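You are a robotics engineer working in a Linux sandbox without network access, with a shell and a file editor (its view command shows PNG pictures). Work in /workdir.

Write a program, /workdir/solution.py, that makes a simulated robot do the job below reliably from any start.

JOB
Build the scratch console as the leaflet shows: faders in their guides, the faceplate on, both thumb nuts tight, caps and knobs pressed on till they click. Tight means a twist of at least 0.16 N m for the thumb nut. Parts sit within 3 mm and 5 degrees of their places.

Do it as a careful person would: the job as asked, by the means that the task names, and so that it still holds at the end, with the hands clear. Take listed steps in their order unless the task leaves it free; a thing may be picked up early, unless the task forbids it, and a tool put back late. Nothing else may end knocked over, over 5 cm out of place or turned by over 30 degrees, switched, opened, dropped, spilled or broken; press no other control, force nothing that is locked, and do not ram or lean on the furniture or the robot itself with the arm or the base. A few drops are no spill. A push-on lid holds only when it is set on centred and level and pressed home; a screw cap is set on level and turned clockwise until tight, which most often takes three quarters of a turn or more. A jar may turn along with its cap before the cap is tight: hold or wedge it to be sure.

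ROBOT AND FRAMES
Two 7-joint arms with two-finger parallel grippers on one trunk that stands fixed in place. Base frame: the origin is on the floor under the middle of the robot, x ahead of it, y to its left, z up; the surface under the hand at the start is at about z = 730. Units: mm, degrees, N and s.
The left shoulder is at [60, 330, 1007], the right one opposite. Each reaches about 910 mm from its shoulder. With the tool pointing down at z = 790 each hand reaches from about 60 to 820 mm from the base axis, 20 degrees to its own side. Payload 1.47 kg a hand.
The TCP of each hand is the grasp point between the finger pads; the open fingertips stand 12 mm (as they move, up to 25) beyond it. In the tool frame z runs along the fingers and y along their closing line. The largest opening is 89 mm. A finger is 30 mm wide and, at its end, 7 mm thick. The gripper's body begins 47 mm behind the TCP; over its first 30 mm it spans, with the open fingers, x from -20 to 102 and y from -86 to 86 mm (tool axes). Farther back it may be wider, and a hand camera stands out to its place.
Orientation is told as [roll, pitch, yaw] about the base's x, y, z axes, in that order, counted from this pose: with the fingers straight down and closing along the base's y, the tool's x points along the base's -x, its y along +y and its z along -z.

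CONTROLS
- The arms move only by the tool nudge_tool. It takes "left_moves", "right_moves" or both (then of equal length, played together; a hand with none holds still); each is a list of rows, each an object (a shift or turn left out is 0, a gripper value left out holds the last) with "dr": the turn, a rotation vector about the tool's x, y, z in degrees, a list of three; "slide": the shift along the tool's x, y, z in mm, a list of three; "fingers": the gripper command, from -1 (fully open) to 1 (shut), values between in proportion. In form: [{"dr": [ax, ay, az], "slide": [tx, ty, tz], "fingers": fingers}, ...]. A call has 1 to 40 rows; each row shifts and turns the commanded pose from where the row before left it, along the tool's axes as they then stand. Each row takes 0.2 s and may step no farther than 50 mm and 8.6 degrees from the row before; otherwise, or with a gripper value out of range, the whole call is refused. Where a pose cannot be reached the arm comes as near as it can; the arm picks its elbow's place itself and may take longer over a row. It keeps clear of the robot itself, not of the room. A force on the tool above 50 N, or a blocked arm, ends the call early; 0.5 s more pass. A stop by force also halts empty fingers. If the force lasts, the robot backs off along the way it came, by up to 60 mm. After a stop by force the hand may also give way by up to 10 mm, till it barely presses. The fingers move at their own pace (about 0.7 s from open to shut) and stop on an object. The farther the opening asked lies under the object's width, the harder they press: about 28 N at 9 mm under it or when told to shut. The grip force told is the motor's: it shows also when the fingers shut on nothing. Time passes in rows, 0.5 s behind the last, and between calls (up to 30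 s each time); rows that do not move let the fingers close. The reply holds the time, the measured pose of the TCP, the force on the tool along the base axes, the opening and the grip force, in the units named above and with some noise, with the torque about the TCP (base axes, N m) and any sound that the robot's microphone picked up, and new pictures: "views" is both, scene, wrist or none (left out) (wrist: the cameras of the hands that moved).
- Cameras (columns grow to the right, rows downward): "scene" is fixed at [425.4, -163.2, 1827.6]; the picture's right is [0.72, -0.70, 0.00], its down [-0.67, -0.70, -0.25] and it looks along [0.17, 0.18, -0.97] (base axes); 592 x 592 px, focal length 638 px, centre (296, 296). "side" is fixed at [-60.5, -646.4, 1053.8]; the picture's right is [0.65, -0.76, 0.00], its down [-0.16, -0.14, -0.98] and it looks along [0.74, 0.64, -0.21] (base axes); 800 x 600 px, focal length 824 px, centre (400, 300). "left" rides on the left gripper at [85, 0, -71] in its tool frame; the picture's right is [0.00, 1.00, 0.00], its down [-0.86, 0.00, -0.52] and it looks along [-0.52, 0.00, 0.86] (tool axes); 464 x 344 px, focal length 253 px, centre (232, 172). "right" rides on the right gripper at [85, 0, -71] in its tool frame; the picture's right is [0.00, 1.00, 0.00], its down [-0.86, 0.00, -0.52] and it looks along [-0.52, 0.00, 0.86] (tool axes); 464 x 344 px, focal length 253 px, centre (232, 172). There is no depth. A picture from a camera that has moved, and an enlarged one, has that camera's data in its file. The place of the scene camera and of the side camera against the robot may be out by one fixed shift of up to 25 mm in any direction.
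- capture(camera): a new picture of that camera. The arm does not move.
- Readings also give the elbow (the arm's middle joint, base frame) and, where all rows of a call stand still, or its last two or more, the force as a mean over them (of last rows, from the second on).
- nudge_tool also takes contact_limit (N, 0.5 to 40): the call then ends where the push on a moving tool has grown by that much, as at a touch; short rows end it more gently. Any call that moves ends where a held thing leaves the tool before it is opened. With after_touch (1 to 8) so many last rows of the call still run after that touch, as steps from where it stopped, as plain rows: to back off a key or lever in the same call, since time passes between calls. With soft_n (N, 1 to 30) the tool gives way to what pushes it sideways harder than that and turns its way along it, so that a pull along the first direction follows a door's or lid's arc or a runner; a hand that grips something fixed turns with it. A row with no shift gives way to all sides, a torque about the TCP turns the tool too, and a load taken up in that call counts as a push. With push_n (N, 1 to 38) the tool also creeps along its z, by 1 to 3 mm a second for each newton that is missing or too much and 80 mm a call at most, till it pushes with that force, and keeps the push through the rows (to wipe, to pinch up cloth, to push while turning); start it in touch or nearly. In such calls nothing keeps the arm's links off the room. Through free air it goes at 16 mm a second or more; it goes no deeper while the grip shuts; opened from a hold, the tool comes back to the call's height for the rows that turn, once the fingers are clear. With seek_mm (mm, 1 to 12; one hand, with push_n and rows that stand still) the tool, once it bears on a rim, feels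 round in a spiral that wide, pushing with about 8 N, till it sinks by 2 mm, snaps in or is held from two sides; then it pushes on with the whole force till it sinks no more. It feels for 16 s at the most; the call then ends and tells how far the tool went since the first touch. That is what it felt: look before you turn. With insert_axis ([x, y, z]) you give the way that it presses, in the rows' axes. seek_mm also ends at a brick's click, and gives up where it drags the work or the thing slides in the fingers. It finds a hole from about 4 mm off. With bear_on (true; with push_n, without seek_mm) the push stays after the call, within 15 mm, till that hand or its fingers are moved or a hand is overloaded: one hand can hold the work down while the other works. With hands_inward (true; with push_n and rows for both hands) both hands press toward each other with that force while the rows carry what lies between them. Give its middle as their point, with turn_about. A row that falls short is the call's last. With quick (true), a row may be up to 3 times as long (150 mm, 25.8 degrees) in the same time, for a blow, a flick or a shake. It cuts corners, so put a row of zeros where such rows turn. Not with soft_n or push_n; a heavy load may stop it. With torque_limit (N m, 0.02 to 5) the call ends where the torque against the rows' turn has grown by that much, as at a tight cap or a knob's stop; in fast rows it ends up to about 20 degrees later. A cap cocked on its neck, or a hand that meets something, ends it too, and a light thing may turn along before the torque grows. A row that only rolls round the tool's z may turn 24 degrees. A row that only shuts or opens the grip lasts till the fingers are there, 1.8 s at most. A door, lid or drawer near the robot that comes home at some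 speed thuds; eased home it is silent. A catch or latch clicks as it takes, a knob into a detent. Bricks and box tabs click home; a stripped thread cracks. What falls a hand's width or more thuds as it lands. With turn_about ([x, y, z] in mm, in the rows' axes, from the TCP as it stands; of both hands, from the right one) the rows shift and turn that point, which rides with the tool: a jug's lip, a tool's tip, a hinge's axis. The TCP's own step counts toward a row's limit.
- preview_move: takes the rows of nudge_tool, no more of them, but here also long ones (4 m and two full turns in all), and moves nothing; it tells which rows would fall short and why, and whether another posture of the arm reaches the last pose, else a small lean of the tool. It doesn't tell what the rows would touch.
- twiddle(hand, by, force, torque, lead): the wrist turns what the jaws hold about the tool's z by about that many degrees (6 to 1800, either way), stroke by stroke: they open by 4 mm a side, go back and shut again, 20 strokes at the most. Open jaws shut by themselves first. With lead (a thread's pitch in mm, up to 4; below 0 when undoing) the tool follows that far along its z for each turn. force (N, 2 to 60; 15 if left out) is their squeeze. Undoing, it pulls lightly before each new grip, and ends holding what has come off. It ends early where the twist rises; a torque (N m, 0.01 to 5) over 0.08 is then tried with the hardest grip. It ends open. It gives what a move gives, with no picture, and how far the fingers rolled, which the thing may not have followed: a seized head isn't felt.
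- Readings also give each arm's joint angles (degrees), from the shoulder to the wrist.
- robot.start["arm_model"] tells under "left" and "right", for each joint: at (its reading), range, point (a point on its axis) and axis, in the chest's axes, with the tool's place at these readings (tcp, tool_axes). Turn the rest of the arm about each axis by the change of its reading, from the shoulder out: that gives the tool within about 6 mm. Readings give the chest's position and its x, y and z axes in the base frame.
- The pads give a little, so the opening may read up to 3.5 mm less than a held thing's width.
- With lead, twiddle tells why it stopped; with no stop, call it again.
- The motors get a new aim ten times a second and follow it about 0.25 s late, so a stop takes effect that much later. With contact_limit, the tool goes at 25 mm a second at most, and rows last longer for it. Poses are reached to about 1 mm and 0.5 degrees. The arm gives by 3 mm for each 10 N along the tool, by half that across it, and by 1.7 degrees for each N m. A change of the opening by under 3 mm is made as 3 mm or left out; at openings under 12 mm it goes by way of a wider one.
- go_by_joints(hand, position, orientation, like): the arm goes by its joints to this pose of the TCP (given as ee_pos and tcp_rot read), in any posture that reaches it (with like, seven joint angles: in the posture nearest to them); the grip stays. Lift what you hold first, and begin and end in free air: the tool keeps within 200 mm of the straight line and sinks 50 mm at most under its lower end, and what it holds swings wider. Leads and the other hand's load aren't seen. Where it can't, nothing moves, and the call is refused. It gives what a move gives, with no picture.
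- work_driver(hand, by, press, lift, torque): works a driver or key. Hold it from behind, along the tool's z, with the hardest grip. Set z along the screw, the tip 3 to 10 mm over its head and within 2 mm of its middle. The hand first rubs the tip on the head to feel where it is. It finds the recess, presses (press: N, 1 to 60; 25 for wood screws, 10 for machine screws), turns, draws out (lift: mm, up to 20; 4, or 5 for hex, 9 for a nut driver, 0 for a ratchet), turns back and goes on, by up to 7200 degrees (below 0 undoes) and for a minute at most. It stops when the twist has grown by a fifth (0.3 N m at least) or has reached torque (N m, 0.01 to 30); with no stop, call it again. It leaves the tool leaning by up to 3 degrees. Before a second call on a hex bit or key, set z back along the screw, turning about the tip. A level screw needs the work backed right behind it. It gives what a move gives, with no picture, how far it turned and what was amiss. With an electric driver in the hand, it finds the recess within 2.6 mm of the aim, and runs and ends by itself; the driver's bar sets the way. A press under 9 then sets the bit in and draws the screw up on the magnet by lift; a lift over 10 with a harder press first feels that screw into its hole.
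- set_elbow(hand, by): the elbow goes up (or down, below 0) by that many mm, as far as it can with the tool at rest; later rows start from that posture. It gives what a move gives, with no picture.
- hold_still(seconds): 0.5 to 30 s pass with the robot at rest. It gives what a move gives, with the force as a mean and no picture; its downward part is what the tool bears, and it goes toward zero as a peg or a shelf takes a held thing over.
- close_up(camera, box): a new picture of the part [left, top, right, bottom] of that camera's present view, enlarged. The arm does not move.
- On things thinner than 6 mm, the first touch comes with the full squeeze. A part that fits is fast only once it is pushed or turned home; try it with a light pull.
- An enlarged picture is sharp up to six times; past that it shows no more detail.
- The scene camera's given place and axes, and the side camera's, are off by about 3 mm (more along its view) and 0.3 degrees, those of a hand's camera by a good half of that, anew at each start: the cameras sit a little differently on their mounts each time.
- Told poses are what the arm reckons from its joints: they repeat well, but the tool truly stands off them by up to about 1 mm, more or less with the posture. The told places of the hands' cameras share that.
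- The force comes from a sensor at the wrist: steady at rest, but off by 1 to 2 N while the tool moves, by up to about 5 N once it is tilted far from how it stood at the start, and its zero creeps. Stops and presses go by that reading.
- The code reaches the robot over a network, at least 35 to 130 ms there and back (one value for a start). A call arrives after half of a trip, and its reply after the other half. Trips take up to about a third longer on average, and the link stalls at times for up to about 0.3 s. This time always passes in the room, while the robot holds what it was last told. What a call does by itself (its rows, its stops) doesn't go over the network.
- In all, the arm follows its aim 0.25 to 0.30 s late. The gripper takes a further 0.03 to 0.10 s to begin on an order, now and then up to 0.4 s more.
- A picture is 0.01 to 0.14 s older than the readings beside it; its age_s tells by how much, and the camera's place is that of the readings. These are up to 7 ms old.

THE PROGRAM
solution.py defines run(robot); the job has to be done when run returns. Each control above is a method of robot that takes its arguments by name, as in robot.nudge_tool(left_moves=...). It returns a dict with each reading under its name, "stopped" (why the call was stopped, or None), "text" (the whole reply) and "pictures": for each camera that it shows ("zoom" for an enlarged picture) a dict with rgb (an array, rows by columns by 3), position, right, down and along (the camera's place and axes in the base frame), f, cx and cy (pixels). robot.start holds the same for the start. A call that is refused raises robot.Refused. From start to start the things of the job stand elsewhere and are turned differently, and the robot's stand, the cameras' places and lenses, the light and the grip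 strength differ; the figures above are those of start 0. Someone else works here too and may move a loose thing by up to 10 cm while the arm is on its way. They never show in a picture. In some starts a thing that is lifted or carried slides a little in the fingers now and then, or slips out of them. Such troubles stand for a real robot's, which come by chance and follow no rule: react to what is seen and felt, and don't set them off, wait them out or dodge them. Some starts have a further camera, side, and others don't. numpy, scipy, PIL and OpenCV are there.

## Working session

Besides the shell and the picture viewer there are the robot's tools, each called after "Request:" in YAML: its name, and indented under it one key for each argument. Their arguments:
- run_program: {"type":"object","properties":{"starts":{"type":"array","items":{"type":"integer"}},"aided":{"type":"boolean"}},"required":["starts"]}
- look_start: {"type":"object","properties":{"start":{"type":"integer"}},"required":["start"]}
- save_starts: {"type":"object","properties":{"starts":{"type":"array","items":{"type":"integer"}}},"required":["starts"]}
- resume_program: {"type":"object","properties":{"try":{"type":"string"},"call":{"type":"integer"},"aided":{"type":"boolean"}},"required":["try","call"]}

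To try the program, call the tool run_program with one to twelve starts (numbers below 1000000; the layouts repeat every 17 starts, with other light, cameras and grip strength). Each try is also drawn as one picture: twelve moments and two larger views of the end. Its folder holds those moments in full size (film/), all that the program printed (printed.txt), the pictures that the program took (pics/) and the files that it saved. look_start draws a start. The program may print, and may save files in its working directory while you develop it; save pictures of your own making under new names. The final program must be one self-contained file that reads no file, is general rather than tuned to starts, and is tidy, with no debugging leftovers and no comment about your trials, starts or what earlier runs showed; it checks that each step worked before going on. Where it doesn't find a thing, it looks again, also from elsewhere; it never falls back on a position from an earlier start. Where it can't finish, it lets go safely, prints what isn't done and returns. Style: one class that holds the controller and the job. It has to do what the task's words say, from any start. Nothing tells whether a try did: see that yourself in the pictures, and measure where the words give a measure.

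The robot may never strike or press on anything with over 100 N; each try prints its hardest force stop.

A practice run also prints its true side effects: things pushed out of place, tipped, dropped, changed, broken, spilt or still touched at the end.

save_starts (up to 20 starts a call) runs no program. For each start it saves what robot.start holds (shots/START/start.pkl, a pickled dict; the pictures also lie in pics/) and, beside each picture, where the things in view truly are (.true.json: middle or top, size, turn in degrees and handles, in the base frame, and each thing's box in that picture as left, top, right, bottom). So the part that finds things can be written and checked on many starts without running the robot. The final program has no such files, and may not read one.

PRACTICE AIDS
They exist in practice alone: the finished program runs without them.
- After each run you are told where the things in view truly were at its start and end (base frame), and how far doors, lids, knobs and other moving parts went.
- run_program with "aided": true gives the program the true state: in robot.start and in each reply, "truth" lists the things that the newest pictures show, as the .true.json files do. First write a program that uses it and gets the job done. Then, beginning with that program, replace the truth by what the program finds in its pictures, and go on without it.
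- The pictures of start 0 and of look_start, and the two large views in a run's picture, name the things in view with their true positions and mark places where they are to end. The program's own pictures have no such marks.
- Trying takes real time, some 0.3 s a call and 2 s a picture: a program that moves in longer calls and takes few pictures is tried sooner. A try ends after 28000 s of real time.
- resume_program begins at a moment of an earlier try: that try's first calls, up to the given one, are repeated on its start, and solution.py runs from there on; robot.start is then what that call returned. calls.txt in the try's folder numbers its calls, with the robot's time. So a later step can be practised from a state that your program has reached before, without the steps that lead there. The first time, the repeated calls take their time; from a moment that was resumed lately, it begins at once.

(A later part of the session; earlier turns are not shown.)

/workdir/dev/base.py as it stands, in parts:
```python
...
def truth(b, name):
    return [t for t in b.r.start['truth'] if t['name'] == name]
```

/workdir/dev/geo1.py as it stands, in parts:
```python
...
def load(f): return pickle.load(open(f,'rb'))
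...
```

```bash
cd /workdir && cat src/a_model.py
```

```text
"""Builds the scratch console: faders, faceplate, thumb nuts, fader caps and knobs.

Units are mm, degrees and N. A pose is a 4 x 4 matrix. A thing's own frame has its origin in the
middle of its underside, z up, and y along the line on which the fingers usually close.
"""
import itertools
from types import SimpleNamespace

import cv2
import numpy as np
from numpy.lib.stride_tricks import sliding_window_view
from scipy.spatial.transform import Rotation

TABLE = 730.0
BOARD, GUIDE, RIM, DECK = 43.2, 54.3, 66.0, 68.0      # heights in the console
LEVER_TOP = SHAFT_TOP = 86.0
STUD_TOP = 76.6
FULL_OPENING = 88.8
GUIDES = [('channel fader', -8, 55, 0), ('channel fader', -8, -55, 0), ('crossfader', -84, 0, 90)]
STUDS = [(105, -80), (-105, 80)]
SHAFTS = [('filter knob', 78, 48), ('master knob', 78, 0), ('filter knob', 78, -48)]


# ---------------------------------------------------------------------------------------- poses

def wrap(angle, period=360):
    return (angle + period / 2) % period - period / 2


def unit(angle):
    return np.array([np.cos(np.radians(angle)), np.sin(np.radians(angle)), 0.0])


def bearing(vector):
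    return np.degrees(np.arctan2(vector[1], vector[0]))


def pose(x=0.0, y=0.0, z=0.0, yaw=0.0):
    T = np.eye(4)
    T[:3, 0], T[:3, 1], T[:3, 3] = unit(yaw), unit(yaw + 90), (x, y, z)
    return T


def turn(x=0.0, y=0.0, z=0.0):
    T = np.eye(4)
    T[:3, :3] = Rotation.from_rotvec([x, y, z], degrees=True).as_matrix()
    return T


def apply(T, points):
    return np.asarray(points, float) @ T[:3, :3].T + T[:3, 3]


def raised(T, by):
    return pose(z=by) @ T


def tool_pose(point, heading, lean=0.0):
    """The tool with its camera toward `heading`; the fingertips swing that way by `lean`."""
    return pose(*point, heading) @ np.diag([1.0, -1, -1, 1]) @ turn(y=lean)


def heading_and_lean(T):
    heading = bearing(T[:3, 1]) + 90
    return heading, np.degrees(np.arctan2(T[:3, 2] @ unit(heading), -T[2, 2]))


def angle_between(A, B):
    return np.degrees(Rotation.from_matrix(A[:3, :3].T @ B[:3, :3]).magnitude())


# --------------------------------------------------------------------------------------- shapes

def piece(role, x, y, half_x, half_y, z0, z1, corner=0.0, bevel=0.0):
    """An upright prism with rounded corners.

    Roles: a 'solid' is seen and is in the way, a 'block' is only in the way, a 'hull' and a
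    'hole' are only seen, 'top' and 'bottom' are flat marks that face up or down.
    """
    return SimpleNamespace(role=role, centre=np.array([x, y, (z0 + z1) / 2]), corner=corner,
                           half=np.array([half_x, half_y, (z1 - z0) / 2]), bevel=bevel)


def disc(role, x, y, radius, z0, z1, bevel=0.0):
    return piece(role, x, y, radius, radius, z0, z1, radius, bevel)


def shifted(pieces, x, y, z, yaw=0):
    """The pieces moved within their frame; `yaw` is 0 or 90 and the pieces lie on their axis."""
    order = [1, 0, 2] if yaw else [0, 1, 2]
    return [SimpleNamespace(**{**vars(p), 'centre': p.centre[order] + (x, y, z),
                               'half': p.half[order]}) for p in pieces]


def fader_shape(length, width, slot):
    return [piece('solid', 0, 0, length - 0.3, width - 0.3, 0, 22),
            piece('top', 0, 0, slot, 1.7, 22, 22), piece('solid', 0, 0, 3, 1.25, 22, 42.8)]


def chassis_shape():
    pieces = [piece('hull', 0, 0, 125, 100, 0, RIM), piece('hole', 0, 0, 122, 97, BOARD, RIM),
              piece('block', 0, 0, 125, 100, 0, BOARD)]
    for side in (-1, 1):
        pieces += [piece('block', side * 123.5, 0, 1.5, 100, 0, RIM),
                   piece('block', 0, side * 98.5, 125, 1.5, 0, RIM)]
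    for kind, x, y, yaw in GUIDES:
        length, width = SHAPES[kind][0].half[:2] + 3.6
        pieces += shifted([piece('solid', 0, 0, length, width, BOARD, GUIDE)], x, y, 0, yaw)
    for _, x, y in SHAFTS:
        pieces += [piece('solid', x, y, 6.7, 6.7, BOARD, 64),
                   disc('solid', x, y, 3, 64, SHAFT_TOP, 1)]
    for x, y in STUDS:
        pieces += [disc('block', x, y, 6, BOARD, RIM), disc('solid', x, y, 3, RIM, STUD_TOP, 1)]
    return pieces


def plate_shape():
    pieces = [piece('solid', 0, 0, 125, 100, 0, 2), piece('solid', 0, 0, 34, 15, 2, 20, 1.5, 1.5)]
    for kind, x, y, yaw in GUIDES:
        pieces += shifted([piece('hole', 0, 0, 29.3 if yaw else 26.4, 2.75, 0, 2)], x, y, 0, yaw)
    pieces += [disc('hole', x, y, 4.3, 0, 2) for _, x, y in SHAFTS]
    return pieces + [disc('hole', x, y, 3.5, 0, 2) for x, y in STUDS]


def fingertip(opening):
    """How far the fingertips stand beyond the TCP."""
    return np.sqrt(55 ** 2 - (opening / 2 - 9) ** 2) - 29.9


def gripper_shape(opening):
    gap, tip = opening / 2, fingertip(opening)
    pieces = [piece('block', 0, 0, 28, 53, -85, -45), piece('block', 0, 0, 38, 53, -155, -85),
              piece('block', 0, 0, 48, 48, -300, -155), piece('block', -43, 0, 13, 15, -118, -81),
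              piece('block', 93, 0, 18, 13, -98, -65), piece('block', 57, 0, 20, 6, -125, -90)]
    knuckle = 58 + opening / 3
    for side in (-1, 1):
        for inner, outer, half_x, z0, z1 in ((gap, gap + 7, 15, tip - 10, tip),
                                             (gap, gap + 14, 15, tip - 42, tip - 10),
                                             (gap - 8, gap + 30, 14, tip - 56, tip - 42),
                                             (gap - 8, knuckle, 12, tip - 95, tip - 56)):
            pieces.append(piece('block', 0, side * (inner + outer) / 2, half_x,
                                (outer - inner) / 2, z0, z1))
    return pieces


CAP = [piece('solid', 0, 0, 6.1, 11, 0, 19, 1.5, 1.5), piece('top', 0, 0, 0.8, 9.5, 19, 19),
       piece('bottom', 0, 0, 3.4, 1.55, 0, 0)]
KNOB = [disc('solid', 0, 0, 10.4, 0, 17.4), disc('solid', 0, 0, 9, 19.4, 20),
        disc('top', 0, 0, 6.6, 20, 20), disc('bottom', 0, 0, 3.2, 0, 0)]
NUT = [disc('solid', 0, 0, 12.1, 6.5, 17), disc('solid', 0, 0, 8, 0, 6.5),
       disc('bottom', 0, 0, 3.2, 0, 0)]
SHAPES = {'channel fader': fader_shape(39, 12, 26), 'crossfader': fader_shape(46, 14, 29),
          'channel cap': CAP, 'crossfader cap': CAP, 'filter knob': KNOB, 'master knob': KNOB,
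          'thumb nut': NUT, 'faceplate': plate_shape()}
SHAPES['chassis'] = chassis_shape()


def solids(pieces):
    return [p for p in pieces if p.role in ('solid', 'block')]


def outline(p, step):
    """Points round a piece's cross-section, and their outward normals."""
    points, normals = [], []
    core = p.half[:2] - p.corner
    for side in range(4):
        normal, along = unit(90 * side)[:2].round(), unit(90 * side + 90)[:2].round()
        reach, span = abs(normal) @ core, abs(along) @ core
        count = int(np.ceil(2 * span / step))
        for t in (np.arange(count) + 0.5) / max(count, 1) * 2 - 1:
            points.append(normal * (reach + p.corner) + along * span * t)
            normals.append(normal)
        count = int(np.ceil(p.corner * np.pi / 2 / step))
        for angle in (np.arange(count) + 0.5) / max(count, 1) * 90:
            normals.append(unit(90 * side + angle)[:2])
            points.append(normal * reach + along * span + normals[-1] * p.corner)
    return np.array(points) + p.centre[:2], np.array(normals)


def skin(pieces, step=6.0):
    """Points that cover the surface of the solid pieces."""
    clouds = []
    for p in solids(pieces):
        axes = [np.linspace(-1, 1, int(np.ceil(2 * h / step)) + 1) for h in p.half]
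        grid = np.stack(np.meshgrid(*axes), -1).reshape(-1, 3)
        grid = grid[abs(grid).max(1) > 0.999] * p.half
        core = np.clip(grid[:, :2], p.corner - p.half[:2], p.half[:2] - p.corner)
        out = grid[:, :2] - core
        grid[:, :2] = core + out * np.minimum(1, p.corner / (np.hypot(*out.T) + 1e-9))[:, None]
        clouds.append(grid + p.centre)
    return np.concatenate(clouds)


def clearance(points, things, limit=40.0):
    """The least distance, up to `limit`, from points to things, each given as (pose, pieces)."""
    least = limit
    for T, pieces in things:
        local = (points - T[:3, 3]) @ T[:3, :3]
        low, high = local.min(0) - limit, local.max(0) + limit
        for p in solids(pieces):
            if np.any(p.centre + p.half < low) or np.any(p.centre - p.half > high):
                continue
            q = abs(local - p.centre) - p.half + (p.corner, p.corner, 0)
            flat = np.hypot(*np.maximum(q[:, :2], 0).T) + np.minimum(q[:, :2].max(1), 0) - p.corner
            gap = np.hypot(np.maximum(flat, 0), np.maximum(q[:, 2], 0))
            least = min(least, (gap + np.minimum(np.maximum(flat, q[:, 2]), 0)).min())
    return least


def resting_poses(kind):
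    """The ways a part can rest on a level surface, with the turn after which each looks alike."""
    main = SHAPES[kind][0]
    if kind in ('faceplate', 'chassis'):
        ways = [(turn(), 360)]
    elif kind.endswith('fader'):
        ways = [(turn(), 180), (turn(x=90), 360)]
    elif main.corner == main.half[0]:
        ways = [(turn(), 0), (turn(x=180), 0), (turn(y=90), 360)]
    else:
        ways = [(turn(), 180), (turn(x=180), 180), (turn(y=90), 360), (turn(x=90), 360)]
    return [(set_on_level(kind, R), period) for R, period in ways]


def set_on_level(kind, R):
    """A part turned by R, moved so that it rests on z = 0 with its middle over the origin."""
    points = apply(R, skin(SHAPES[kind], 3.0 if kind not in ('faceplate', 'chassis') else 50.0))
    return pose(*-apply(R, SHAPES[kind][0].centre)[:2], -points[:, 2].min()) @ R
```

```bash
cd /workdir && cat src/b_vision.py
```

```text
# --------------------------------------------------------------------------------------- vision

def make_view(rgb, T, f, cx, cy, screens=()):
    """A picture from a camera at pose T; `screens` are things that may hide what is sought."""
    rgb = np.asarray(rgb, np.float32)
    return SimpleNamespace(rgb=rgb, soft=cv2.GaussianBlur(np.sqrt(rgb + 10), (0, 0), 0.9), T=T,
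                           f=f, centre=np.array([cx, cy]), screens=list(screens))


def project(view, points):
    local = (np.asarray(points, float) - view.T[:3, 3]) @ view.T[:3, :3]
    return view.centre + view.f * local[..., :2] / np.maximum(local[..., 2:], 1.0)


def rays(view, pixels):
    flat = (np.asarray(pixels, float) - view.centre) / view.f
    return np.concatenate([flat, np.ones_like(flat[..., :1])], -1) @ view.T[:3, :3].T


def on_level(view, pixels, z):
    ray = rays(view, pixels)
    return view.T[:3, 3] + ray * (z - view.T[2, 3]) / np.minimum(ray[..., 2:], -1e-3)


def in_picture(view, pixels, margin=3):
    size = np.array(view.rgb.shape[1::-1])
    return np.all((pixels > margin) & (pixels < size - margin), -1)


def sample(image, pixels):
    pixels = (pixels - 0.5).astype(np.float32)
    return cv2.remap(image, pixels[..., 0], pixels[..., 1], cv2.INTER_LINEAR,
                     borderMode=cv2.BORDER_REPLICATE)


def hidden(points, eye, things, swell=0.0):
    """Which points have one of the things between them and the eye."""
    out = np.zeros(len(points), bool)
    for T, pieces in things:
        start = (points - T[:3, 3]) @ T[:3, :3]
        way = (eye - points) @ T[:3, :3] + 1e-9
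        for p in solids(pieces):
            half = p.half - 0.25 - 0.45 * p.bevel + swell
            a, b = (p.centre - half - start) / way, (p.centre + half - start) / way
            near, far = np.maximum(np.minimum(a, b).max(1), 0), np.maximum(a, b).min(1)
            hit = (near < far) & (near < 0.8)
            if p.corner == p.half[0]:
                off, flat = (start - p.centre)[:, :2], way[:, :2]
                closest = np.clip(-(off * flat).sum(1) / (flat ** 2).sum(1), near, far)
                hit &= np.hypot(*(off + closest[:, None] * flat).T) < half[0]
            out |= hit
    return out


def piece_edges(p, eye, step):
    """Points and directions of the edges that a piece shows to an eye in its frame."""
    flat, normal = outline(p, step)
    z0, z1 = p.centre[2] - p.half[2], p.centre[2] + p.half[2]
    ahead = ((eye[:2] - flat) * normal).sum(1)
    facing = ahead > 0
    along = np.c_[-normal[:, 1], normal[:, 0], 0 * ahead]
    if p.role in ('top', 'bottom', 'hole'):
        shown = np.full(len(flat), eye[2] < z0 if p.role == 'bottom' else eye[2] > z1)
        return np.c_[flat, np.where(facing, z1, z0)][shown], along[shown]
    points, directions = [], []
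    for z, up in ((z1, 1), (z0, -1)):
        above = (eye[2] - z) * up
        shown = facing != (above > 0)
        slant = np.hypot(ahead, above)
        inward, down = p.bevel * (1 - abs(above) / slant), p.bevel * (1 - abs(ahead) / slant)
        points.append(np.c_[flat - normal * inward[:, None], z - up * down][shown])
        directions.append(along[shown])
    count = int((z1 - z0 - 2 * p.bevel) / step)
    heights = z0 + p.bevel + (np.arange(count) + 0.5) * (z1 - z0 - 2 * p.bevel) / max(count, 1)
    for signs in itertools.product((-1, 1), repeat=2):
        core = p.centre[:2] + signs * (p.half[:2] - p.corner)
        sight = (eye[:2] - core) * signs
        if sight[0] * sight[1] < 0:
            spot = core + p.corner * abs(sight[::-1]) * signs / np.hypot(*sight)
            points.append(np.c_[np.tile(spot, (count, 1)), heights])
            directions.append(np.tile([0.0, 0, 1], (count, 1)))
    return np.concatenate(points), np.concatenate(directions)


def edges(pieces, T, view, step):
    """The edges of a thing at pose T that a view should show, in the base frame."""
    eye = view.T[:3, 3]
    found = [piece_edges(p, (eye - T[:3, 3]) @ T[:3, :3], step) for p in pieces
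             if p.role != 'block']
    points = apply(T, np.concatenate([f[0] for f in found]))
    directions = np.concatenate([f[1] for f in found]) @ T[:3, :3].T
    shown = ~hidden(points, eye, [(T, pieces)]) & ~hidden(points, eye, view.screens, 1.0)
    return points[shown], directions[shown]


def match(view, points, directions, span):
    """Seeks each edge point in the picture, up to `span` mm to either side.

    Gives the points in view, how far each lies from the edge that was found, the direction in
    which that is measured, and how plain that edge is (0 to 1).
    """
    pixels = project(view, points)
    tangent = project(view, points + 0.1 * directions) - pixels
    scale = np.maximum((points - view.T[:3, 3]) @ view.T[:3, 2], 1.0) / view.f
    length = np.hypot(*tangent.T)
    keep = in_picture(view, pixels) & (length * scale > 0.03)
    if not keep.any():
        return np.zeros((0, 3)), np.zeros(0), np.zeros((0, 3)), np.zeros(0)
    points, pixels, scale = points[keep], pixels[keep], scale[keep]
    tangent = tangent[keep] / length[keep, None]
    normal = tangent[:, ::-1] * (1, -1)
    reach = max(1.5, span / np.median(scale))
    steps = np.arange(-np.ceil(reach) - 1, np.ceil(reach) + 1.01, 0.5)
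    line = pixels[:, None] + steps[:, None] * normal[:, None]
    profile = sum(sample(view.soft, line + k * tangent[:, None]) for k in (-1.5, 0, 1.5)) / 3
    slope = np.linalg.norm(profile[:, 2:] - profile[:, :-2], axis=2)
    peaks = slope[:, 1:-1] * (slope[:, 1:-1] >= slope[:, 2:]) * (slope[:, 1:-1] > slope[:, :-2])
    best = (np.sqrt(peaks) * np.exp(-(steps[2:-2] / reach) ** 2)).argmax(1)
    rows = np.arange(len(best))
    a, b, c = (slope[rows, best + k] for k in range(3))
    offset = steps[best + 2] + np.clip(0.25 * (a - c) / np.minimum(a - 2 * b + c, -1e-6), -0.5, 0.5)
    found = pixels + offset[:, None] * normal
    across = np.cross(rays(view, found), rays(view, found + tangent))
    across /= np.linalg.norm(across, axis=1, keepdims=True)
    plain = np.clip(peaks[rows, best] / 0.25 - 0.5, 0, 1)
    return points, ((points - view.T[:3, 3]) * across).sum(1), across, plain


def grain(view, T):
    """The size of one pixel at a pose."""
    return np.linalg.norm(T[:3, 3] - view.T[:3, 3]) / view.f


def refine(views, pieces, T, freedom, spans, axes=np.eye(3), mount=None):
    """Fits a thing's pose to the edges in the views.

    `freedom` holds the likely size of its three shifts and three turns, along `axes`. With
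    `mount`, the same for the camera's seat on the hand, that is fitted too and the views follow.
    Gives the pose and the change of the seat.
    """
    sigma = np.r_[freedom, np.zeros(6) if mount is None else mount] + 1e-6
    total, seat = np.zeros(12), np.eye(4)
    for span in spans:
        rows, gaps, weights = [], [], []
        middle = apply(T, pieces[0].centre)
        for view in views:
            size = grain(view, T)
            points, gap, across, plain = match(view, *edges(pieces, T, view, 4 * size), span)
            eye, camera = view.T[:3, 3], view.T[:3, :3]
            rows.append(np.c_[across @ axes, np.radians(np.cross(points - middle, across)) @ axes,
                              -across @ camera, -np.radians(np.cross(points - eye, across)) @ camera])
            gaps.append(gap)
            weights.append(plain)
        rows, gaps, weights = (np.concatenate(a) for a in (rows, gaps, weights))
        change = np.zeros(12)
        for width in (span, span / 2, span / 3, span / 4, span / 4):
            w = weights / (width ** 2 + (gaps + rows @ change) ** 2) / 10
            change = -np.linalg.solve(rows.T * w @ rows + np.diag(sigma ** -2),
                                      rows.T * w @ gaps + total / sigma ** 2)
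        total += change
        T = pose(*middle + axes @ change[:3]) @ turn(*axes @ change[3:6]) @ pose(*-middle) @ T
        if mount is not None:
            move = pose(*change[6:9]) @ turn(*change[9:])
            seat = seat @ move
            for view in views:
                view.T = view.T @ move
    return T, seat


def support(views, pieces, T):
    """The share of a thing's edges that the views bear out, and the length of its edges in view."""
    good = length = 0.0
    for view in views:
        size = grain(view, T)
        slack = max(0.55, 0.8 * size)
        _, gap, _, plain = match(view, *edges(pieces, T, view, 3 * size), 2 * slack)
        good += 3 * size * (plain * np.exp(-(gap / slack) ** 4)).sum()
        length += 3 * size * len(gap)
    return good / max(length, 1e-6), length


def search(view, pieces, rest, period, centre, radius):
    """The likeliest poses of a thing that rests as `rest` within `radius` of `centre`."""
    size = np.linalg.norm(pieces[0].half[:2]) + pieces[0].half[2]
    cell = max(size / 30, 1.2 * grain(view, pose(*centre)))
    reach, rim = int(radius / cell), int((1.4 * size + 25) / cell)
    middle = centre + apply(rest, pieces[0].centre) + (0, 0, abs(rest[2, :3]) @ pieces[0].half)
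    top = middle[2]
    ticks = np.arange(-reach - rim, reach + rim + 1) * cell
    grid = middle + np.stack(np.meshgrid(ticks, ticks, [0.0], indexing='ij'), -1)[:, :, 0]
    pixels = project(view, grid)
    blur = 0.5 * cell / grain(view, pose(*middle))
    flat = sample(cv2.GaussianBlur(view.soft, (0, 0), blur), pixels)
    gx, gy = np.gradient(flat, axis=(0, 1))
    answers = []
    for angle in np.radians(np.arange(12) * 15):
        across = np.linalg.norm(gx * np.cos(angle) + gy * np.sin(angle), axis=2)
        along = np.linalg.norm(gy * np.cos(angle) - gx * np.sin(angle), axis=2)
        answer = np.maximum(across - 2 * along, 0)
        answer = cv2.dilate((answer / (answer + 0.3)).astype(np.float32), np.ones((2, 2)))
        answers.append(np.where(in_picture(view, pixels, 0), answer - 0.35, np.float32(0)))
    windows = sliding_window_view(np.array(answers), (2 * reach + 1,) * 2, axis=(1, 2))
    bare = SimpleNamespace(T=view.T, screens=[])
    found = []
    for yaw in np.arange(0, max(period, 1), min(15, np.degrees(2.5 * cell / size))):
        points, directions = edges(pieces, pose(*centre, yaw) @ rest, bare, 2.5 * cell)
        spots = on_level(view, project(view, points), top)
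        ahead = on_level(view, project(view, points + 0.1 * directions), top) - spots
        slots = np.round(np.degrees(np.arctan2(ahead[:, 1], ahead[:, 0])) / 15 + 6).astype(int) % 12
        i, j = np.clip(np.round((spots - middle)[:, :2] / cell).astype(int) + rim, 0, 2 * rim).T
        votes = windows[slots, i, j].sum(0)
        best = np.unravel_index(votes.argmax(), votes.shape)
        shift = (np.array(best) - reach - 0.5) * cell
        found.append((votes[best] * cell, pose(*centre + np.r_[shift, 0], yaw) @ rest))
    return sorted(found, key=lambda f: -f[0]), cell


def recognise(view, kinds, centre, radius):
    """The kind and pose that best explain the edges near a point on a level surface."""
    best = None
    for kind in kinds:
        pieces = SHAPES[kind]
        for rest, period in resting_poses(kind):
            guesses, cell = search(view, pieces, rest, period, centre, radius)
            tried = []
            for _, T in guesses[:12]:
                if len(tried) == 2 or any(angle_between(T, other) < 40 for other in tried):
                    continue
                tried.append(T)
                T, _ = refine([view], pieces, T, (30, 30, 0, 0, 0, 20 if period else 0),
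                              cell * np.array([3, 2, 1.2, 0.7, 0.5]))
                share, length = support([view], pieces, T)
                if best is None or (share - 0.5) * length > best.merit:
                    best = SimpleNamespace(kind=kind, T=T, share=share, merit=(share - 0.5) * length)
    return best
```

```bash
cd /workdir && cat dev/base.py dev/lib2.py dev/vt.py dev/t1.py dev/mont.py; cat dev/e10.py dev/e9.py | head -200
```

```text
import numpy as np, cv2, pickle, json, time
from scipy.spatial.transform import Rotation as Rot
from PIL import Image
R0 = np.diag([-1.0, 1.0, -1.0])
def ori(roll=0, pitch=0, yaw=0):
    return Rot.from_euler('xyz', [roll, pitch, yaw], degrees=True).as_matrix() @ R0
def rpy(R):
    return Rot.from_matrix(R @ R0).as_euler('xyz', degrees=True)
class Bot:
    def __init__(s, robot):
        s.r = robot; s.last = dict(robot.start); s.n = 0
    def upd(s, rep):
        for k, v in rep.items(): s.last[k] = v
        return rep
    def pose(s, h):
        return np.array(s.last[h + '_ee_pos'], float), ori(*s.last[h + '_tcp_rot'])
    def rows(s, p0, Ra, p1, Rb, step=45, ang=8, fingers=None):
        rv = Rot.from_matrix(Ra.T @ Rb).as_rotvec()
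        n = int(max(1, np.ceil(np.linalg.norm(p1 - p0) / step), np.ceil(np.degrees(np.linalg.norm(rv)) / ang)))
        out = []
        for i in range(n):
            Ri = Ra @ Rot.from_rotvec(rv * i / n).as_matrix()
            row = dict(slide=(Ri.T @ (p1 - p0) / n).tolist(), dr=np.degrees(rv / n).tolist())
            if fingers is not None: row['fingers'] = fingers
            out.append(row)
        return out
    def nudge(s, h, rows, **kw):
        return s.upd(s.r.nudge_tool(**{h + '_moves': rows}, **kw))
    def move(s, h, p, R=None, step=45, ang=8, fingers=None, **kw):
        p0, Ra = s.pose(h)
        if R is None: R = Ra
        rows = s.rows(p0, Ra, np.array(p, float), R, step, ang, fingers)
        while rows:
            rep = s.nudge(h, rows[:40], **kw); rows = rows[40:]
            if rep['stopped']: print('stopped', rep['stopped']); break
        p1, R1 = s.pose(h)
        print(h, 'to', np.round(p, 1), np.round(rpy(R), 1), 'at', p1, s.last[h + '_tcp_rot'], s.last[h + '_joint angles'], 'F', s.last[h + '_ft_force'], 'open', s.last[h+'_opening'], 't', s.last['clock'])
        return rep
    def save(s, name, pic, rep=None):
        d = dict(pic); d['readings'] = {k: v for k, v in s.last.items() if k not in ('pictures', 'arm_model')}
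        Image.fromarray(np.asarray(pic['rgb']).astype(np.uint8)).save(name + '.png')
        pickle.dump(d, open(name + '.pkl', 'wb'))
    def snap(s, cam, name, box=None):
        if box is None:
            rep = s.upd(s.r.capture(camera=cam)); pic = rep['pictures'][cam]
        else:
            rep = s.upd(s.r.close_up(camera=cam, box=list(box))); pic = rep['pictures']['zoom']
        s.save(name, pic)
        return pic
def proj(pic, P):
    d = np.asarray(P, float) - pic['position']
    z = d @ pic['along']
    return np.stack([pic['cx'] + pic['f'] * (d @ pic['right']) / z, pic['cy'] + pic['f'] * (d @ pic['down']) / z], -1)
def ray(pic, uv):
    uv = np.asarray(uv, float)
    return pic['along'] + ((uv[..., :1] - pic['cx']) * pic['right'] + (uv[..., 1:] - pic['cy']) * pic['down']) / pic['f']
def onz(pic, uv, z):
    r = ray(pic, uv)
    return pic['position'] + r * ((z - pic['position'][2]) / r[..., 2:])
def zoom_at(b, cam, P, mm, name):
    p, R = b.pose(cam)
    pos = p + R @ np.array([85., 0, -71]); 
    c = dict(position=pos, right=R @ np.array([0,1.,0]), down=R @ np.array([-0.857,0,-0.515]), along=R @ np.array([-0.515,0,0.857]), f=253.2, cx=232, cy=172)
    uv = proj(c, P); d = (np.array(P) - pos) @ c['along']
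    hw = min(232, max(mm * 253.2 / d / 2, 464 / 12)); hh = hw * 344 / 464
    u = np.clip(uv[0], hw, 464 - hw); v = np.clip(uv[1], hh, 344 - hh)
    return b.snap(cam, name, [u - hw, v - hh, u + hw, v + hh])
def truth(b, name):
    return [t for t in b.r.start['truth'] if t['name'] == name]
LOG = open('log.txt', 'w')
def log(*a):
    print(*a, file=LOG, flush=True)
def toolR(h, lean=0):
    return Rot.from_euler('z', h, degrees=True).as_matrix() @ np.diag([1., -1, -1]) @ Rot.from_euler('y', lean, degrees=True).as_matrix()
def azim(h, p): return np.degrees(np.arctan2(p[1] + (330 if h == 'right' else -330), p[0] - 60))
def wrap(a, m=360): return (a + m / 2) % m - m / 2
def tip(w): return 55 * np.cos(np.arcsin((w / 2 - 9) / 55)) - 29.9
def fing(w): return 1 - 2 * w / 88.8
class B2(Bot):
    def st(s, h, tag):
        L = s.last
        log(tag, 'p', L[h + '_ee_pos'], 'r', L[h + '_tcp_rot'], 'F', L[h + '_ft_force'], 'T', L[h + '_torque'], 'o', L[h + '_opening'], L[h + '_finger_force'], 't', L['clock'], 'STOP' if L['stopped'] else '')
    def extra(s, rep):
        known = ('clock', 'left_', 'right_', 'chest', 'truth', 'left joints', 'right joints')
        ex = [l for l in rep['text'].split('\n') if l.strip() and not l.startswith(known)]
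        if ex: log('   >>', ex)
    def nudge(s, h, rows, **kw):
        rep = s.upd(s.r.nudge_tool(**{h + '_moves': rows}, **kw)); s.extra(rep); return rep
    def move(s, h, p, R=None, step=45, ang=8, fingers=None, tag='move', still=2, **kw):
        p0, Ra = s.pose(h)
        if R is None: R = Ra
        rows = s.rows(p0, Ra, np.array(p, float), R, step, ang, fingers) + [dict()] * still
        while rows:
            rep = s.nudge(h, rows[:40], **kw); rows = rows[40:]
            if rep['stopped']: break
        s.st(h, tag + ' %s' % np.round(p, 1))
        return rep
    def go(s, h, p, R):
        az = azim(h, p); hd = np.degrees(np.arctan2(R[1,0], R[0,0])); rel = wrap(hd - az)
        like = [az, 30, 0, 90, 0, 60, -rel] if h == 'right' else [-az, 30, 0, 90, 0, 60, rel]
        s.upd(s.r.go_by_joints(hand=h, position=list(map(float, p)), orientation=rpy(R).tolist(), like=like))
        s.nudge(h, [dict()]); s.st(h, 'go'); log('   J', s.last[h + '_joint angles'])
    def grip(s, h, f, tag='grip'):
        s.nudge(h, [dict(fingers=f), dict(), dict()]); s.st(h, tag)
    def tr(s, name, near=None):
        rep = s.r.capture(camera='scene')
        l = [t for t in rep['truth'] if t['name'] == name]
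        if near is not None and l: l = [min(l, key=lambda t: np.linalg.norm(np.array(t['centre'][:2]) - near[:2]))]
        log('   truth', [(t['centre'], t['yaw'], t['tilt']) for t in l]); return l
import sys, pickle, json, time, glob
sys.path.insert(0,'dev')
exec(open('src/a_model.py').read()+open('src/b_vision.py').read())
from PIL import Image
np.set_printoptions(suppress=True,linewidth=170,precision=2)
R0=np.diag([-1.,1,-1])
def loadv(f,h='right'):
    p=pickle.load(open(f,'rb')); T=np.eye(4); T[:3,:3]=np.stack([p['right'],p['down'],p['along']],1); T[:3,3]=p['position']
    rd=p['readings']; G=np.eye(4); G[:3,:3]=Rotation.from_euler('xyz',rd[h+'_tcp_rot'],degrees=True).as_matrix()@R0; G[:3,3]=rd[h+'_ee_pos']
    v=make_view(p['rgb'],T,p['f'],p['cx'],p['cy'],[(G,gripper_shape(rd[h+'_opening']))]); v.tool=G; v.readings=rd; return v
def drawv(v,things,sc=1):
    im=cv2.resize(v.rgb.astype(np.uint8),None,fx=sc,fy=sc,interpolation=cv2.INTER_CUBIC)
    for T,pieces in things:
        P,_=edges(pieces,T,v,3*grain(v,T)/sc)
        for a,b in project(v,P)*sc:
            if 0<=a<im.shape[1] and 0<=b<im.shape[0]: im[int(b),int(a)]=(255,0,255)
    return im
def sheet(ims,cols,out='tmp/m.png'):
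    ims=list(ims)
    while len(ims)%cols: ims.append(ims[0]*0)
    Image.fromarray(np.vstack([np.hstack(ims[i:i+cols]) for i in range(0,len(ims),cols)])).save(out)
KIND={'channel fader cap':'channel cap','console chassis':'chassis'}
from vt import *
ims=[]
for s in sys.argv[1:]:
    D='runs/006_start%s/'%s; tr=json.load(open(D+'truth.json'))
    for k,t in enumerate(tr):
        kind=KIND.get(t['name'],t['name']); c=np.r_[t['centre'][:2],730.]
        if kind=='chassis': v=loadv(D+'s0.pkl'); r=50
        elif kind=='faceplate': v=loadv(D+'s4.pkl','left'); r=50
        elif kind not in SHAPES: continue
        else: v=loadv(D+'z%d.pkl'%k); r=12
        t0=time.time(); b=recognise(v,[kind],c+np.random.uniform(-r,r,3)*[.6,.6,0],r)
        m=apply(b.T,SHAPES[kind][0].centre)
        print(s,kind,(m-c)[:2],'up %.1f yaw %.1f'%(b.T[2,2],wrap(bearing(b.T[:3,1])-t['yaw'],180)),'share %.2f merit %.0f'%(b.share,b.merit),'%.2fs'%(time.time()-t0))
        ims.append(drawv(v,[(b.T,SHAPES[kind])]))
sheet(ims[:16],4)
import sys
from PIL import Image, ImageDraw
def mont(out, files, cols=3, scale=1.0, rot=0):
    ims=[Image.open(f).convert('RGB') for f in files]
    ims=[im.rotate(rot,expand=True).resize((int(im.width*scale),int(im.height*scale)),Image.LANCZOS) if rot%180==0 else im for im in ims]
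    w=max(i.width for i in ims); h=max(i.height for i in ims)
    rows=(len(ims)+cols-1)//cols
    W=Image.new('RGB',(w*cols,h*rows))
    for i,im in enumerate(ims):
        W.paste(im,((i%cols)*w,(i//cols)*h))
        ImageDraw.Draw(W).text(((i%cols)*w+3,(i//cols)*h+3),files[i].split('/')[-1][:-4],fill=(255,0,255))
    W.save(out)
if __name__=='__main__':
    mont(sys.argv[1], sys.argv[5:], int(sys.argv[2]), float(sys.argv[3]), int(sys.argv[4]))
def at_tip(P, R, back): return np.array(P, float) - R[:, 2] * back
def run(robot):
    b = B2(robot); h = 'right'
    C = np.array([580., -49.5])
    b.go(h, [520, -272, 900], toolR(0))
    q = C + (78, 0); R = toolR(0); z = 730 + 5 + 25 + 72
    b.go(h, [q[0], q[1], 880], R)
    b.move(h, [q[0] - 0.5, q[1], z], R, step=15); b.grip(h, 1)
    for f in (12, 16, 20, 24, 28, 32):
        try:
            rep = b.nudge(h, [dict()] * 12, push_n=f, soft_n=1.5)
        except robot.Refused as e:
            log('refused', e); rep = b.nudge(h, [dict()] * 12, push_n=f)
        b.st(h, 'push %d' % f)
        if 'click' in rep['text']: log(list(rep)); break
    b.tr('master knob')
    b.grip(h, fing(34), 'open'); b.move(h, b.pose(h)[0] + [0, 0, 50], step=25)
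    q = C + (78, -48); z = 730 + 92 + tip(0)
    b.move(h, [q[0], q[1], z + 20], R, fingers=1); b.move(h, [q[0], q[1], z + 3], R)
    rep = b.nudge(h, [dict()] * 25, push_n=30); b.st(h, 'push'); b.tr('filter knob', q)
    b.move(h, b.pose(h)[0] + [0, 0, 70], step=25)
    # cap flip
    p = np.array([520., -272, 736]); hd = -55 + 90; u = np.array([np.cos(np.radians(hd)), np.sin(np.radians(hd)), 0])
    R = toolR(hd, 60)
    corner = p - 4.5 * u; corner[2] = 731
    g = corner + 15 * R[:, 0] - 25 * R[:, 2]
    b.go(h, [p[0], p[1], 900], toolR(hd)); b.grip(h, fing(40))
    b.move(h, g + [0, 0, 100], R); log(b.last[h + '_joint angles'])
    b.move(h, g + [0, 0, 30], R); b.snap(h, 'c_a')
    b.move(h, g, R, step=4, contact_limit=4, tag='down'); b.snap(h, 'c_b'); log(b.last[h + '_joint angles'])
    b.grip(h, 1); zoom_at(b, h, p, 70, 'c_c')
    p0, R0_ = b.pose(h); rel = R0_.T @ (p - p0)
    b.move(h, g + [0, 0, 60], R); b.tr('channel fader cap', p)
    R2 = toolR(hd, -30); g2 = np.array([p[0], p[1], 730 + 9.5 + 2]) - R2 @ rel
    b.move(h, g2 + [0, 0, 60], R2); b.tr('channel fader cap', p); log(b.last[h + '_joint angles'])
    b.move(h, g2 + [0, 0, 10], R2); zoom_at(b, h, p + [0, 0, 14], 70, 'c_d')
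    b.move(h, g2 - [0, 0, 4], R2, step=2, contact_limit=3, tag='down'); b.tr('channel fader cap', p); b.snap(h, 'c_e')
    b.grip(h, fing(40)); b.tr('channel fader cap', p); zoom_at(b, h, p, 70, 'c_f')
    b.move(h, g2 + [0, 0, 60], R2)
    t = b.tr('channel fader cap', p)[0]; p = np.array(t['centre']); R = toolR(hd); w = 22
    z = 730 + 5 + tip(w)
    b.move(h, [p[0], p[1], z + 50], R); b.move(h, [p[0], p[1], z], R, step=15); b.grip(h, 1)
    b.move(h, [p[0], p[1], 865], R, step=25); zoom_at(b, h, b.pose(h)[0] - [0, 0, 20], 70, 'c_g')
    q = C + (-8, -55); R = toolR(0)
    b.move(h, [q[0], q[1], 865], R)
    z_top = z + 87; name = 'channel fader cap'
    b.move(h, [q[0], q[1], z_top + 12], R, step=15)
    b.move(h, [q[0], q[1], z_top + 4], R)
    zoom_at(b, h, b.pose(h)[0] - [0, 0, 28], 70, 'c_h')
    b.move(h, [q[0], q[1], z_top - 18], R, step=1.5, contact_limit=3, tag='down'); b.tr(name, q)
    b.nudge(h, [dict()] * 10, push_n=5, seek_mm=3); b.st(h, 'seek'); b.tr(name, q)
    for f in (12, 16, 20, 24, 28, 32):
        rep = b.nudge(h, [dict()] * 12, push_n=f)
        b.st(h, 'push %d' % f)
        if 'click' in rep['text']: break
    b.tr(name, q); zoom_at(b, h, b.pose(h)[0] - [0, 0, 28], 70, 'c_i')
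    b.grip(h, fing(34), 'open'); b.move(h, b.pose(h)[0] + [0, 0, 50], step=25)
def press(b, h, q, R, z_top, tag, name, force=20):
    b.move(h, [q[0], q[1], z_top + 12], R, step=15)
    b.move(h, [q[0], q[1], z_top + 4], R)
    zoom_at(b, h, b.pose(h)[0] - [0, 0, 28], 70, tag + '_b')
    b.move(h, [q[0], q[1], z_top - 16], R, step=1.5, contact_limit=3, tag='down')
    b.nudge(h, [dict()] * 2); b.st(h, 'still'); b.tr(name, q)
    zoom_at(b, h, b.pose(h)[0] - [0, 0, 28], 70, tag + '_c')
    b.nudge(h, [dict()] * 10, push_n=5, seek_mm=3); b.st(h, 'seek'); b.tr(name, q)
    for i in range(8):
        b.nudge(h, [dict(slide=[0, 0, 1.2]), dict(), dict()]); b.st(h, 'step')
        if b.last[h + '_ft_force'][2] > 24: break
    b.tr(name, q)
    zoom_at(b, h, b.pose(h)[0] - [0, 0, 28], 70, tag + '_d')
    b.nudge(h, [dict(slide=[0, 0, -b.last[h + '_ft_force'][2] * 0.3]), dict(), dict()]); b.st(h, 'relieve')
    b.nudge(h, [dict(slide=[0, 0, -1.5]), dict(), dict()]); b.st(h, 'pull')
    b.nudge(h, [dict(slide=[0, 0, 1.5]), dict(), dict()]); b.st(h, 'back')
    b.grip(h, fing(34), 'open')
    b.move(h, b.pose(h)[0] + [0, 0, 50], step=25); b.tr(name, q)
def run(robot):
    b = B2(robot); h = 'right'
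    C = np.array([580., -49.5])
    b.go(h, [400, -450, 950], toolR(0))
    for k, (name, near, off) in enumerate((('master knob', (617, -476), (78, 0)), ('filter knob', (416, -29), (78, -48)))):
        t = b.tr(name, near)[0]; w = 21
        p = np.array(t['centre']); az = azim(h, p); R = toolR(az)
        z = 730 + 5 + tip(w)
        b.go(h, [p[0], p[1], 860], R)
        b.move(h, [p[0], p[1], z + 30], R, fingers=fing(w + 16))
        b.move(h, [p[0], p[1], z], R, step=15)
        b.grip(h, 1)
        b.move(h, [p[0], p[1], 865], R, step=25)
        zoom_at(b, h, b.pose(h)[0] - [0, 0, 20], 70, 'k%d_a' % k)
        q = C + off; R = toolR(0)
        b.move(h, [q[0], q[1], 865], R)
        press(b, h, q, R, z + 86, 'k%d' % k, name)
    b.go(h, [400, -150, 950], toolR(0))
    t = b.tr('channel fader cap', (520, -272))[0]; log(t)
    p = np.array(t['centre'])
    for k, hd in enumerate((t['yaw'] + 90, t['yaw'] - 90)):
        b.go(h, [p[0], p[1], 800], toolR(hd)); zoom_at(b, h, p, 60, 'c_%d' % k)
```

View /workdir/start0/pics/000_scene.png

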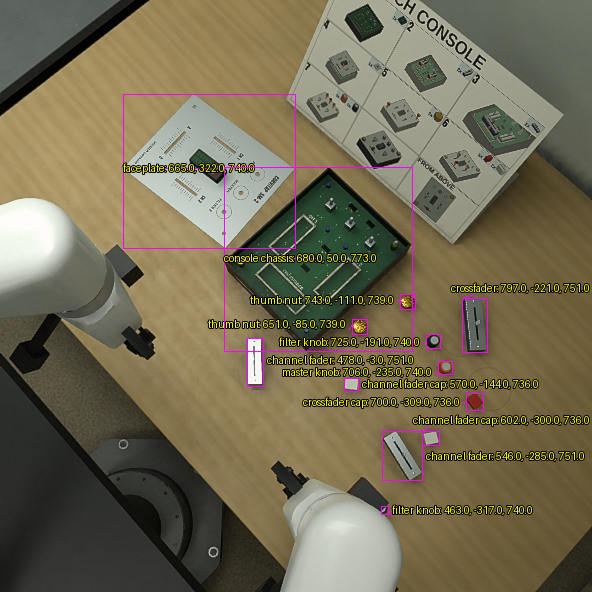

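View /workdir/start0/pics/000_side.png

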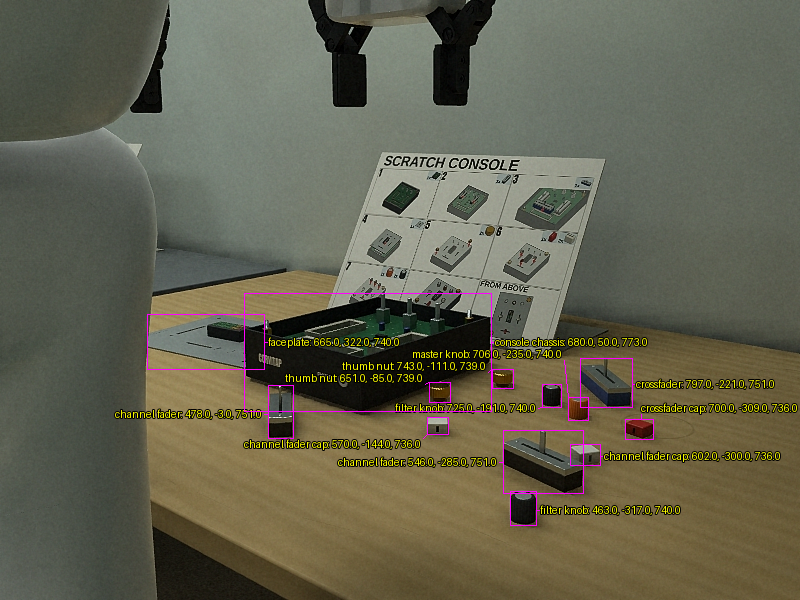

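```bash
cd /workdir && ls shots | head -30 && ls shots/0 shots/0/pics && python3 -c "
import json
t=json.load(open('runs/006_start1/truth.json'))
for x in t: print(x)
" | cut -c1-260; nproc; free -g
```

```text
0
1
10
11
12
13
14
15
16
2
3
4
5
6
7
8
9
shots/0:
pics
start.pkl

shots/0/pics:
000_left.json
000_left.png
000_left.true.json
000_right.json
000_right.png
000_right.true.json
000_scene.json
000_scene.png
000_scene.true.json
000_side.json
000_side.png
000_side.true.json
{'name': 'channel fader', 'centre': [503.0, 110.0, 751.0], 'size': [24.0, 78.0, 43.0], 'yaw': 1.0, 'tilt': 0, 'foot_top_z': [730.0, 773.0]}
{'name': 'channel fader', 'centre': [464.0, -356.0, 751.0], 'size': [24.0, 78.0, 43.0], 'yaw': -172.0, 'tilt': 0, 'foot_top_z': [730.0, 773.0]}
{'name': 'crossfader', 'centre': [683.0, -272.0, 751.0], 'size': [28.0, 92.0, 43.0], 'yaw': 25.0, 'tilt': 0, 'foot_top_z': [730.0, 773.0]}
{'name': 'faceplate', 'centre': [714.0, 415.0, 740.0], 'size': [200.0, 250.0, 20.0], 'yaw': 125.0, 'tilt': 0, 'foot_top_z': [730.0, 750.0]}
{'name': 'channel fader cap', 'centre': [710.0, -160.0, 736.0], 'size': [22.0, 12.0, 19.0], 'yaw': -75.0, 'tilt': 90, 'foot_top_z': [730.0, 742.0]}
{'name': 'channel fader cap', 'centre': [559.0, -224.0, 736.0], 'size': [22.0, 12.0, 19.0], 'yaw': 10.0, 'tilt': 90, 'foot_top_z': [730.0, 742.0]}
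{'name': 'crossfader cap', 'centre': [454.0, -104.0, 736.0], 'size': [22.0, 12.0, 19.0], 'yaw': -148.0, 'tilt': 90, 'foot_top_z': [730.0, 742.0]}
{'name': 'thumb nut', 'centre': [630.0, -359.0, 739.0], 'size': [24.0, 24.0, 18.0], 'yaw': -8.0, 'tilt': 0, 'foot_top_z': [730.0, 748.0]}
{'name': 'thumb nut', 'centre': [857.0, -283.0, 739.0], 'size': [24.0, 24.0, 18.0], 'yaw': 118.0, 'tilt': 0, 'foot_top_z': [730.0, 748.0]}
{'name': 'filter knob', 'centre': [580.0, -323.0, 740.0], 'size': [21.0, 21.0, 20.0], 'yaw': -29.0, 'tilt': 0, 'foot_top_z': [730.0, 750.0]}
{'name': 'master knob', 'centre': [638.0, -190.0, 740.0], 'size': [21.0, 21.0, 20.0], 'yaw': 125.0, 'tilt': 0, 'foot_top_z': [730.0, 750.0]}
{'name': 'filter knob', 'centre': [439.0, -47.0, 740.0], 'size': [21.0, 21.0, 20.0], 'yaw': 41.0, 'tilt': 0, 'foot_top_z': [730.0, 750.0]}
{'name': 'console chassis', 'centre': [680.0, 50.0, 773.0], 'size': [200.0, 250.0, 86.0], 'yaw': -90.0, 'tilt': 0, 'foot_top_z': [730.0, 816.0]}
2
               total        used        free      shared  buff/cache   available
Mem:               3           0           3           0           0           3
Swap:              0           0           0
```

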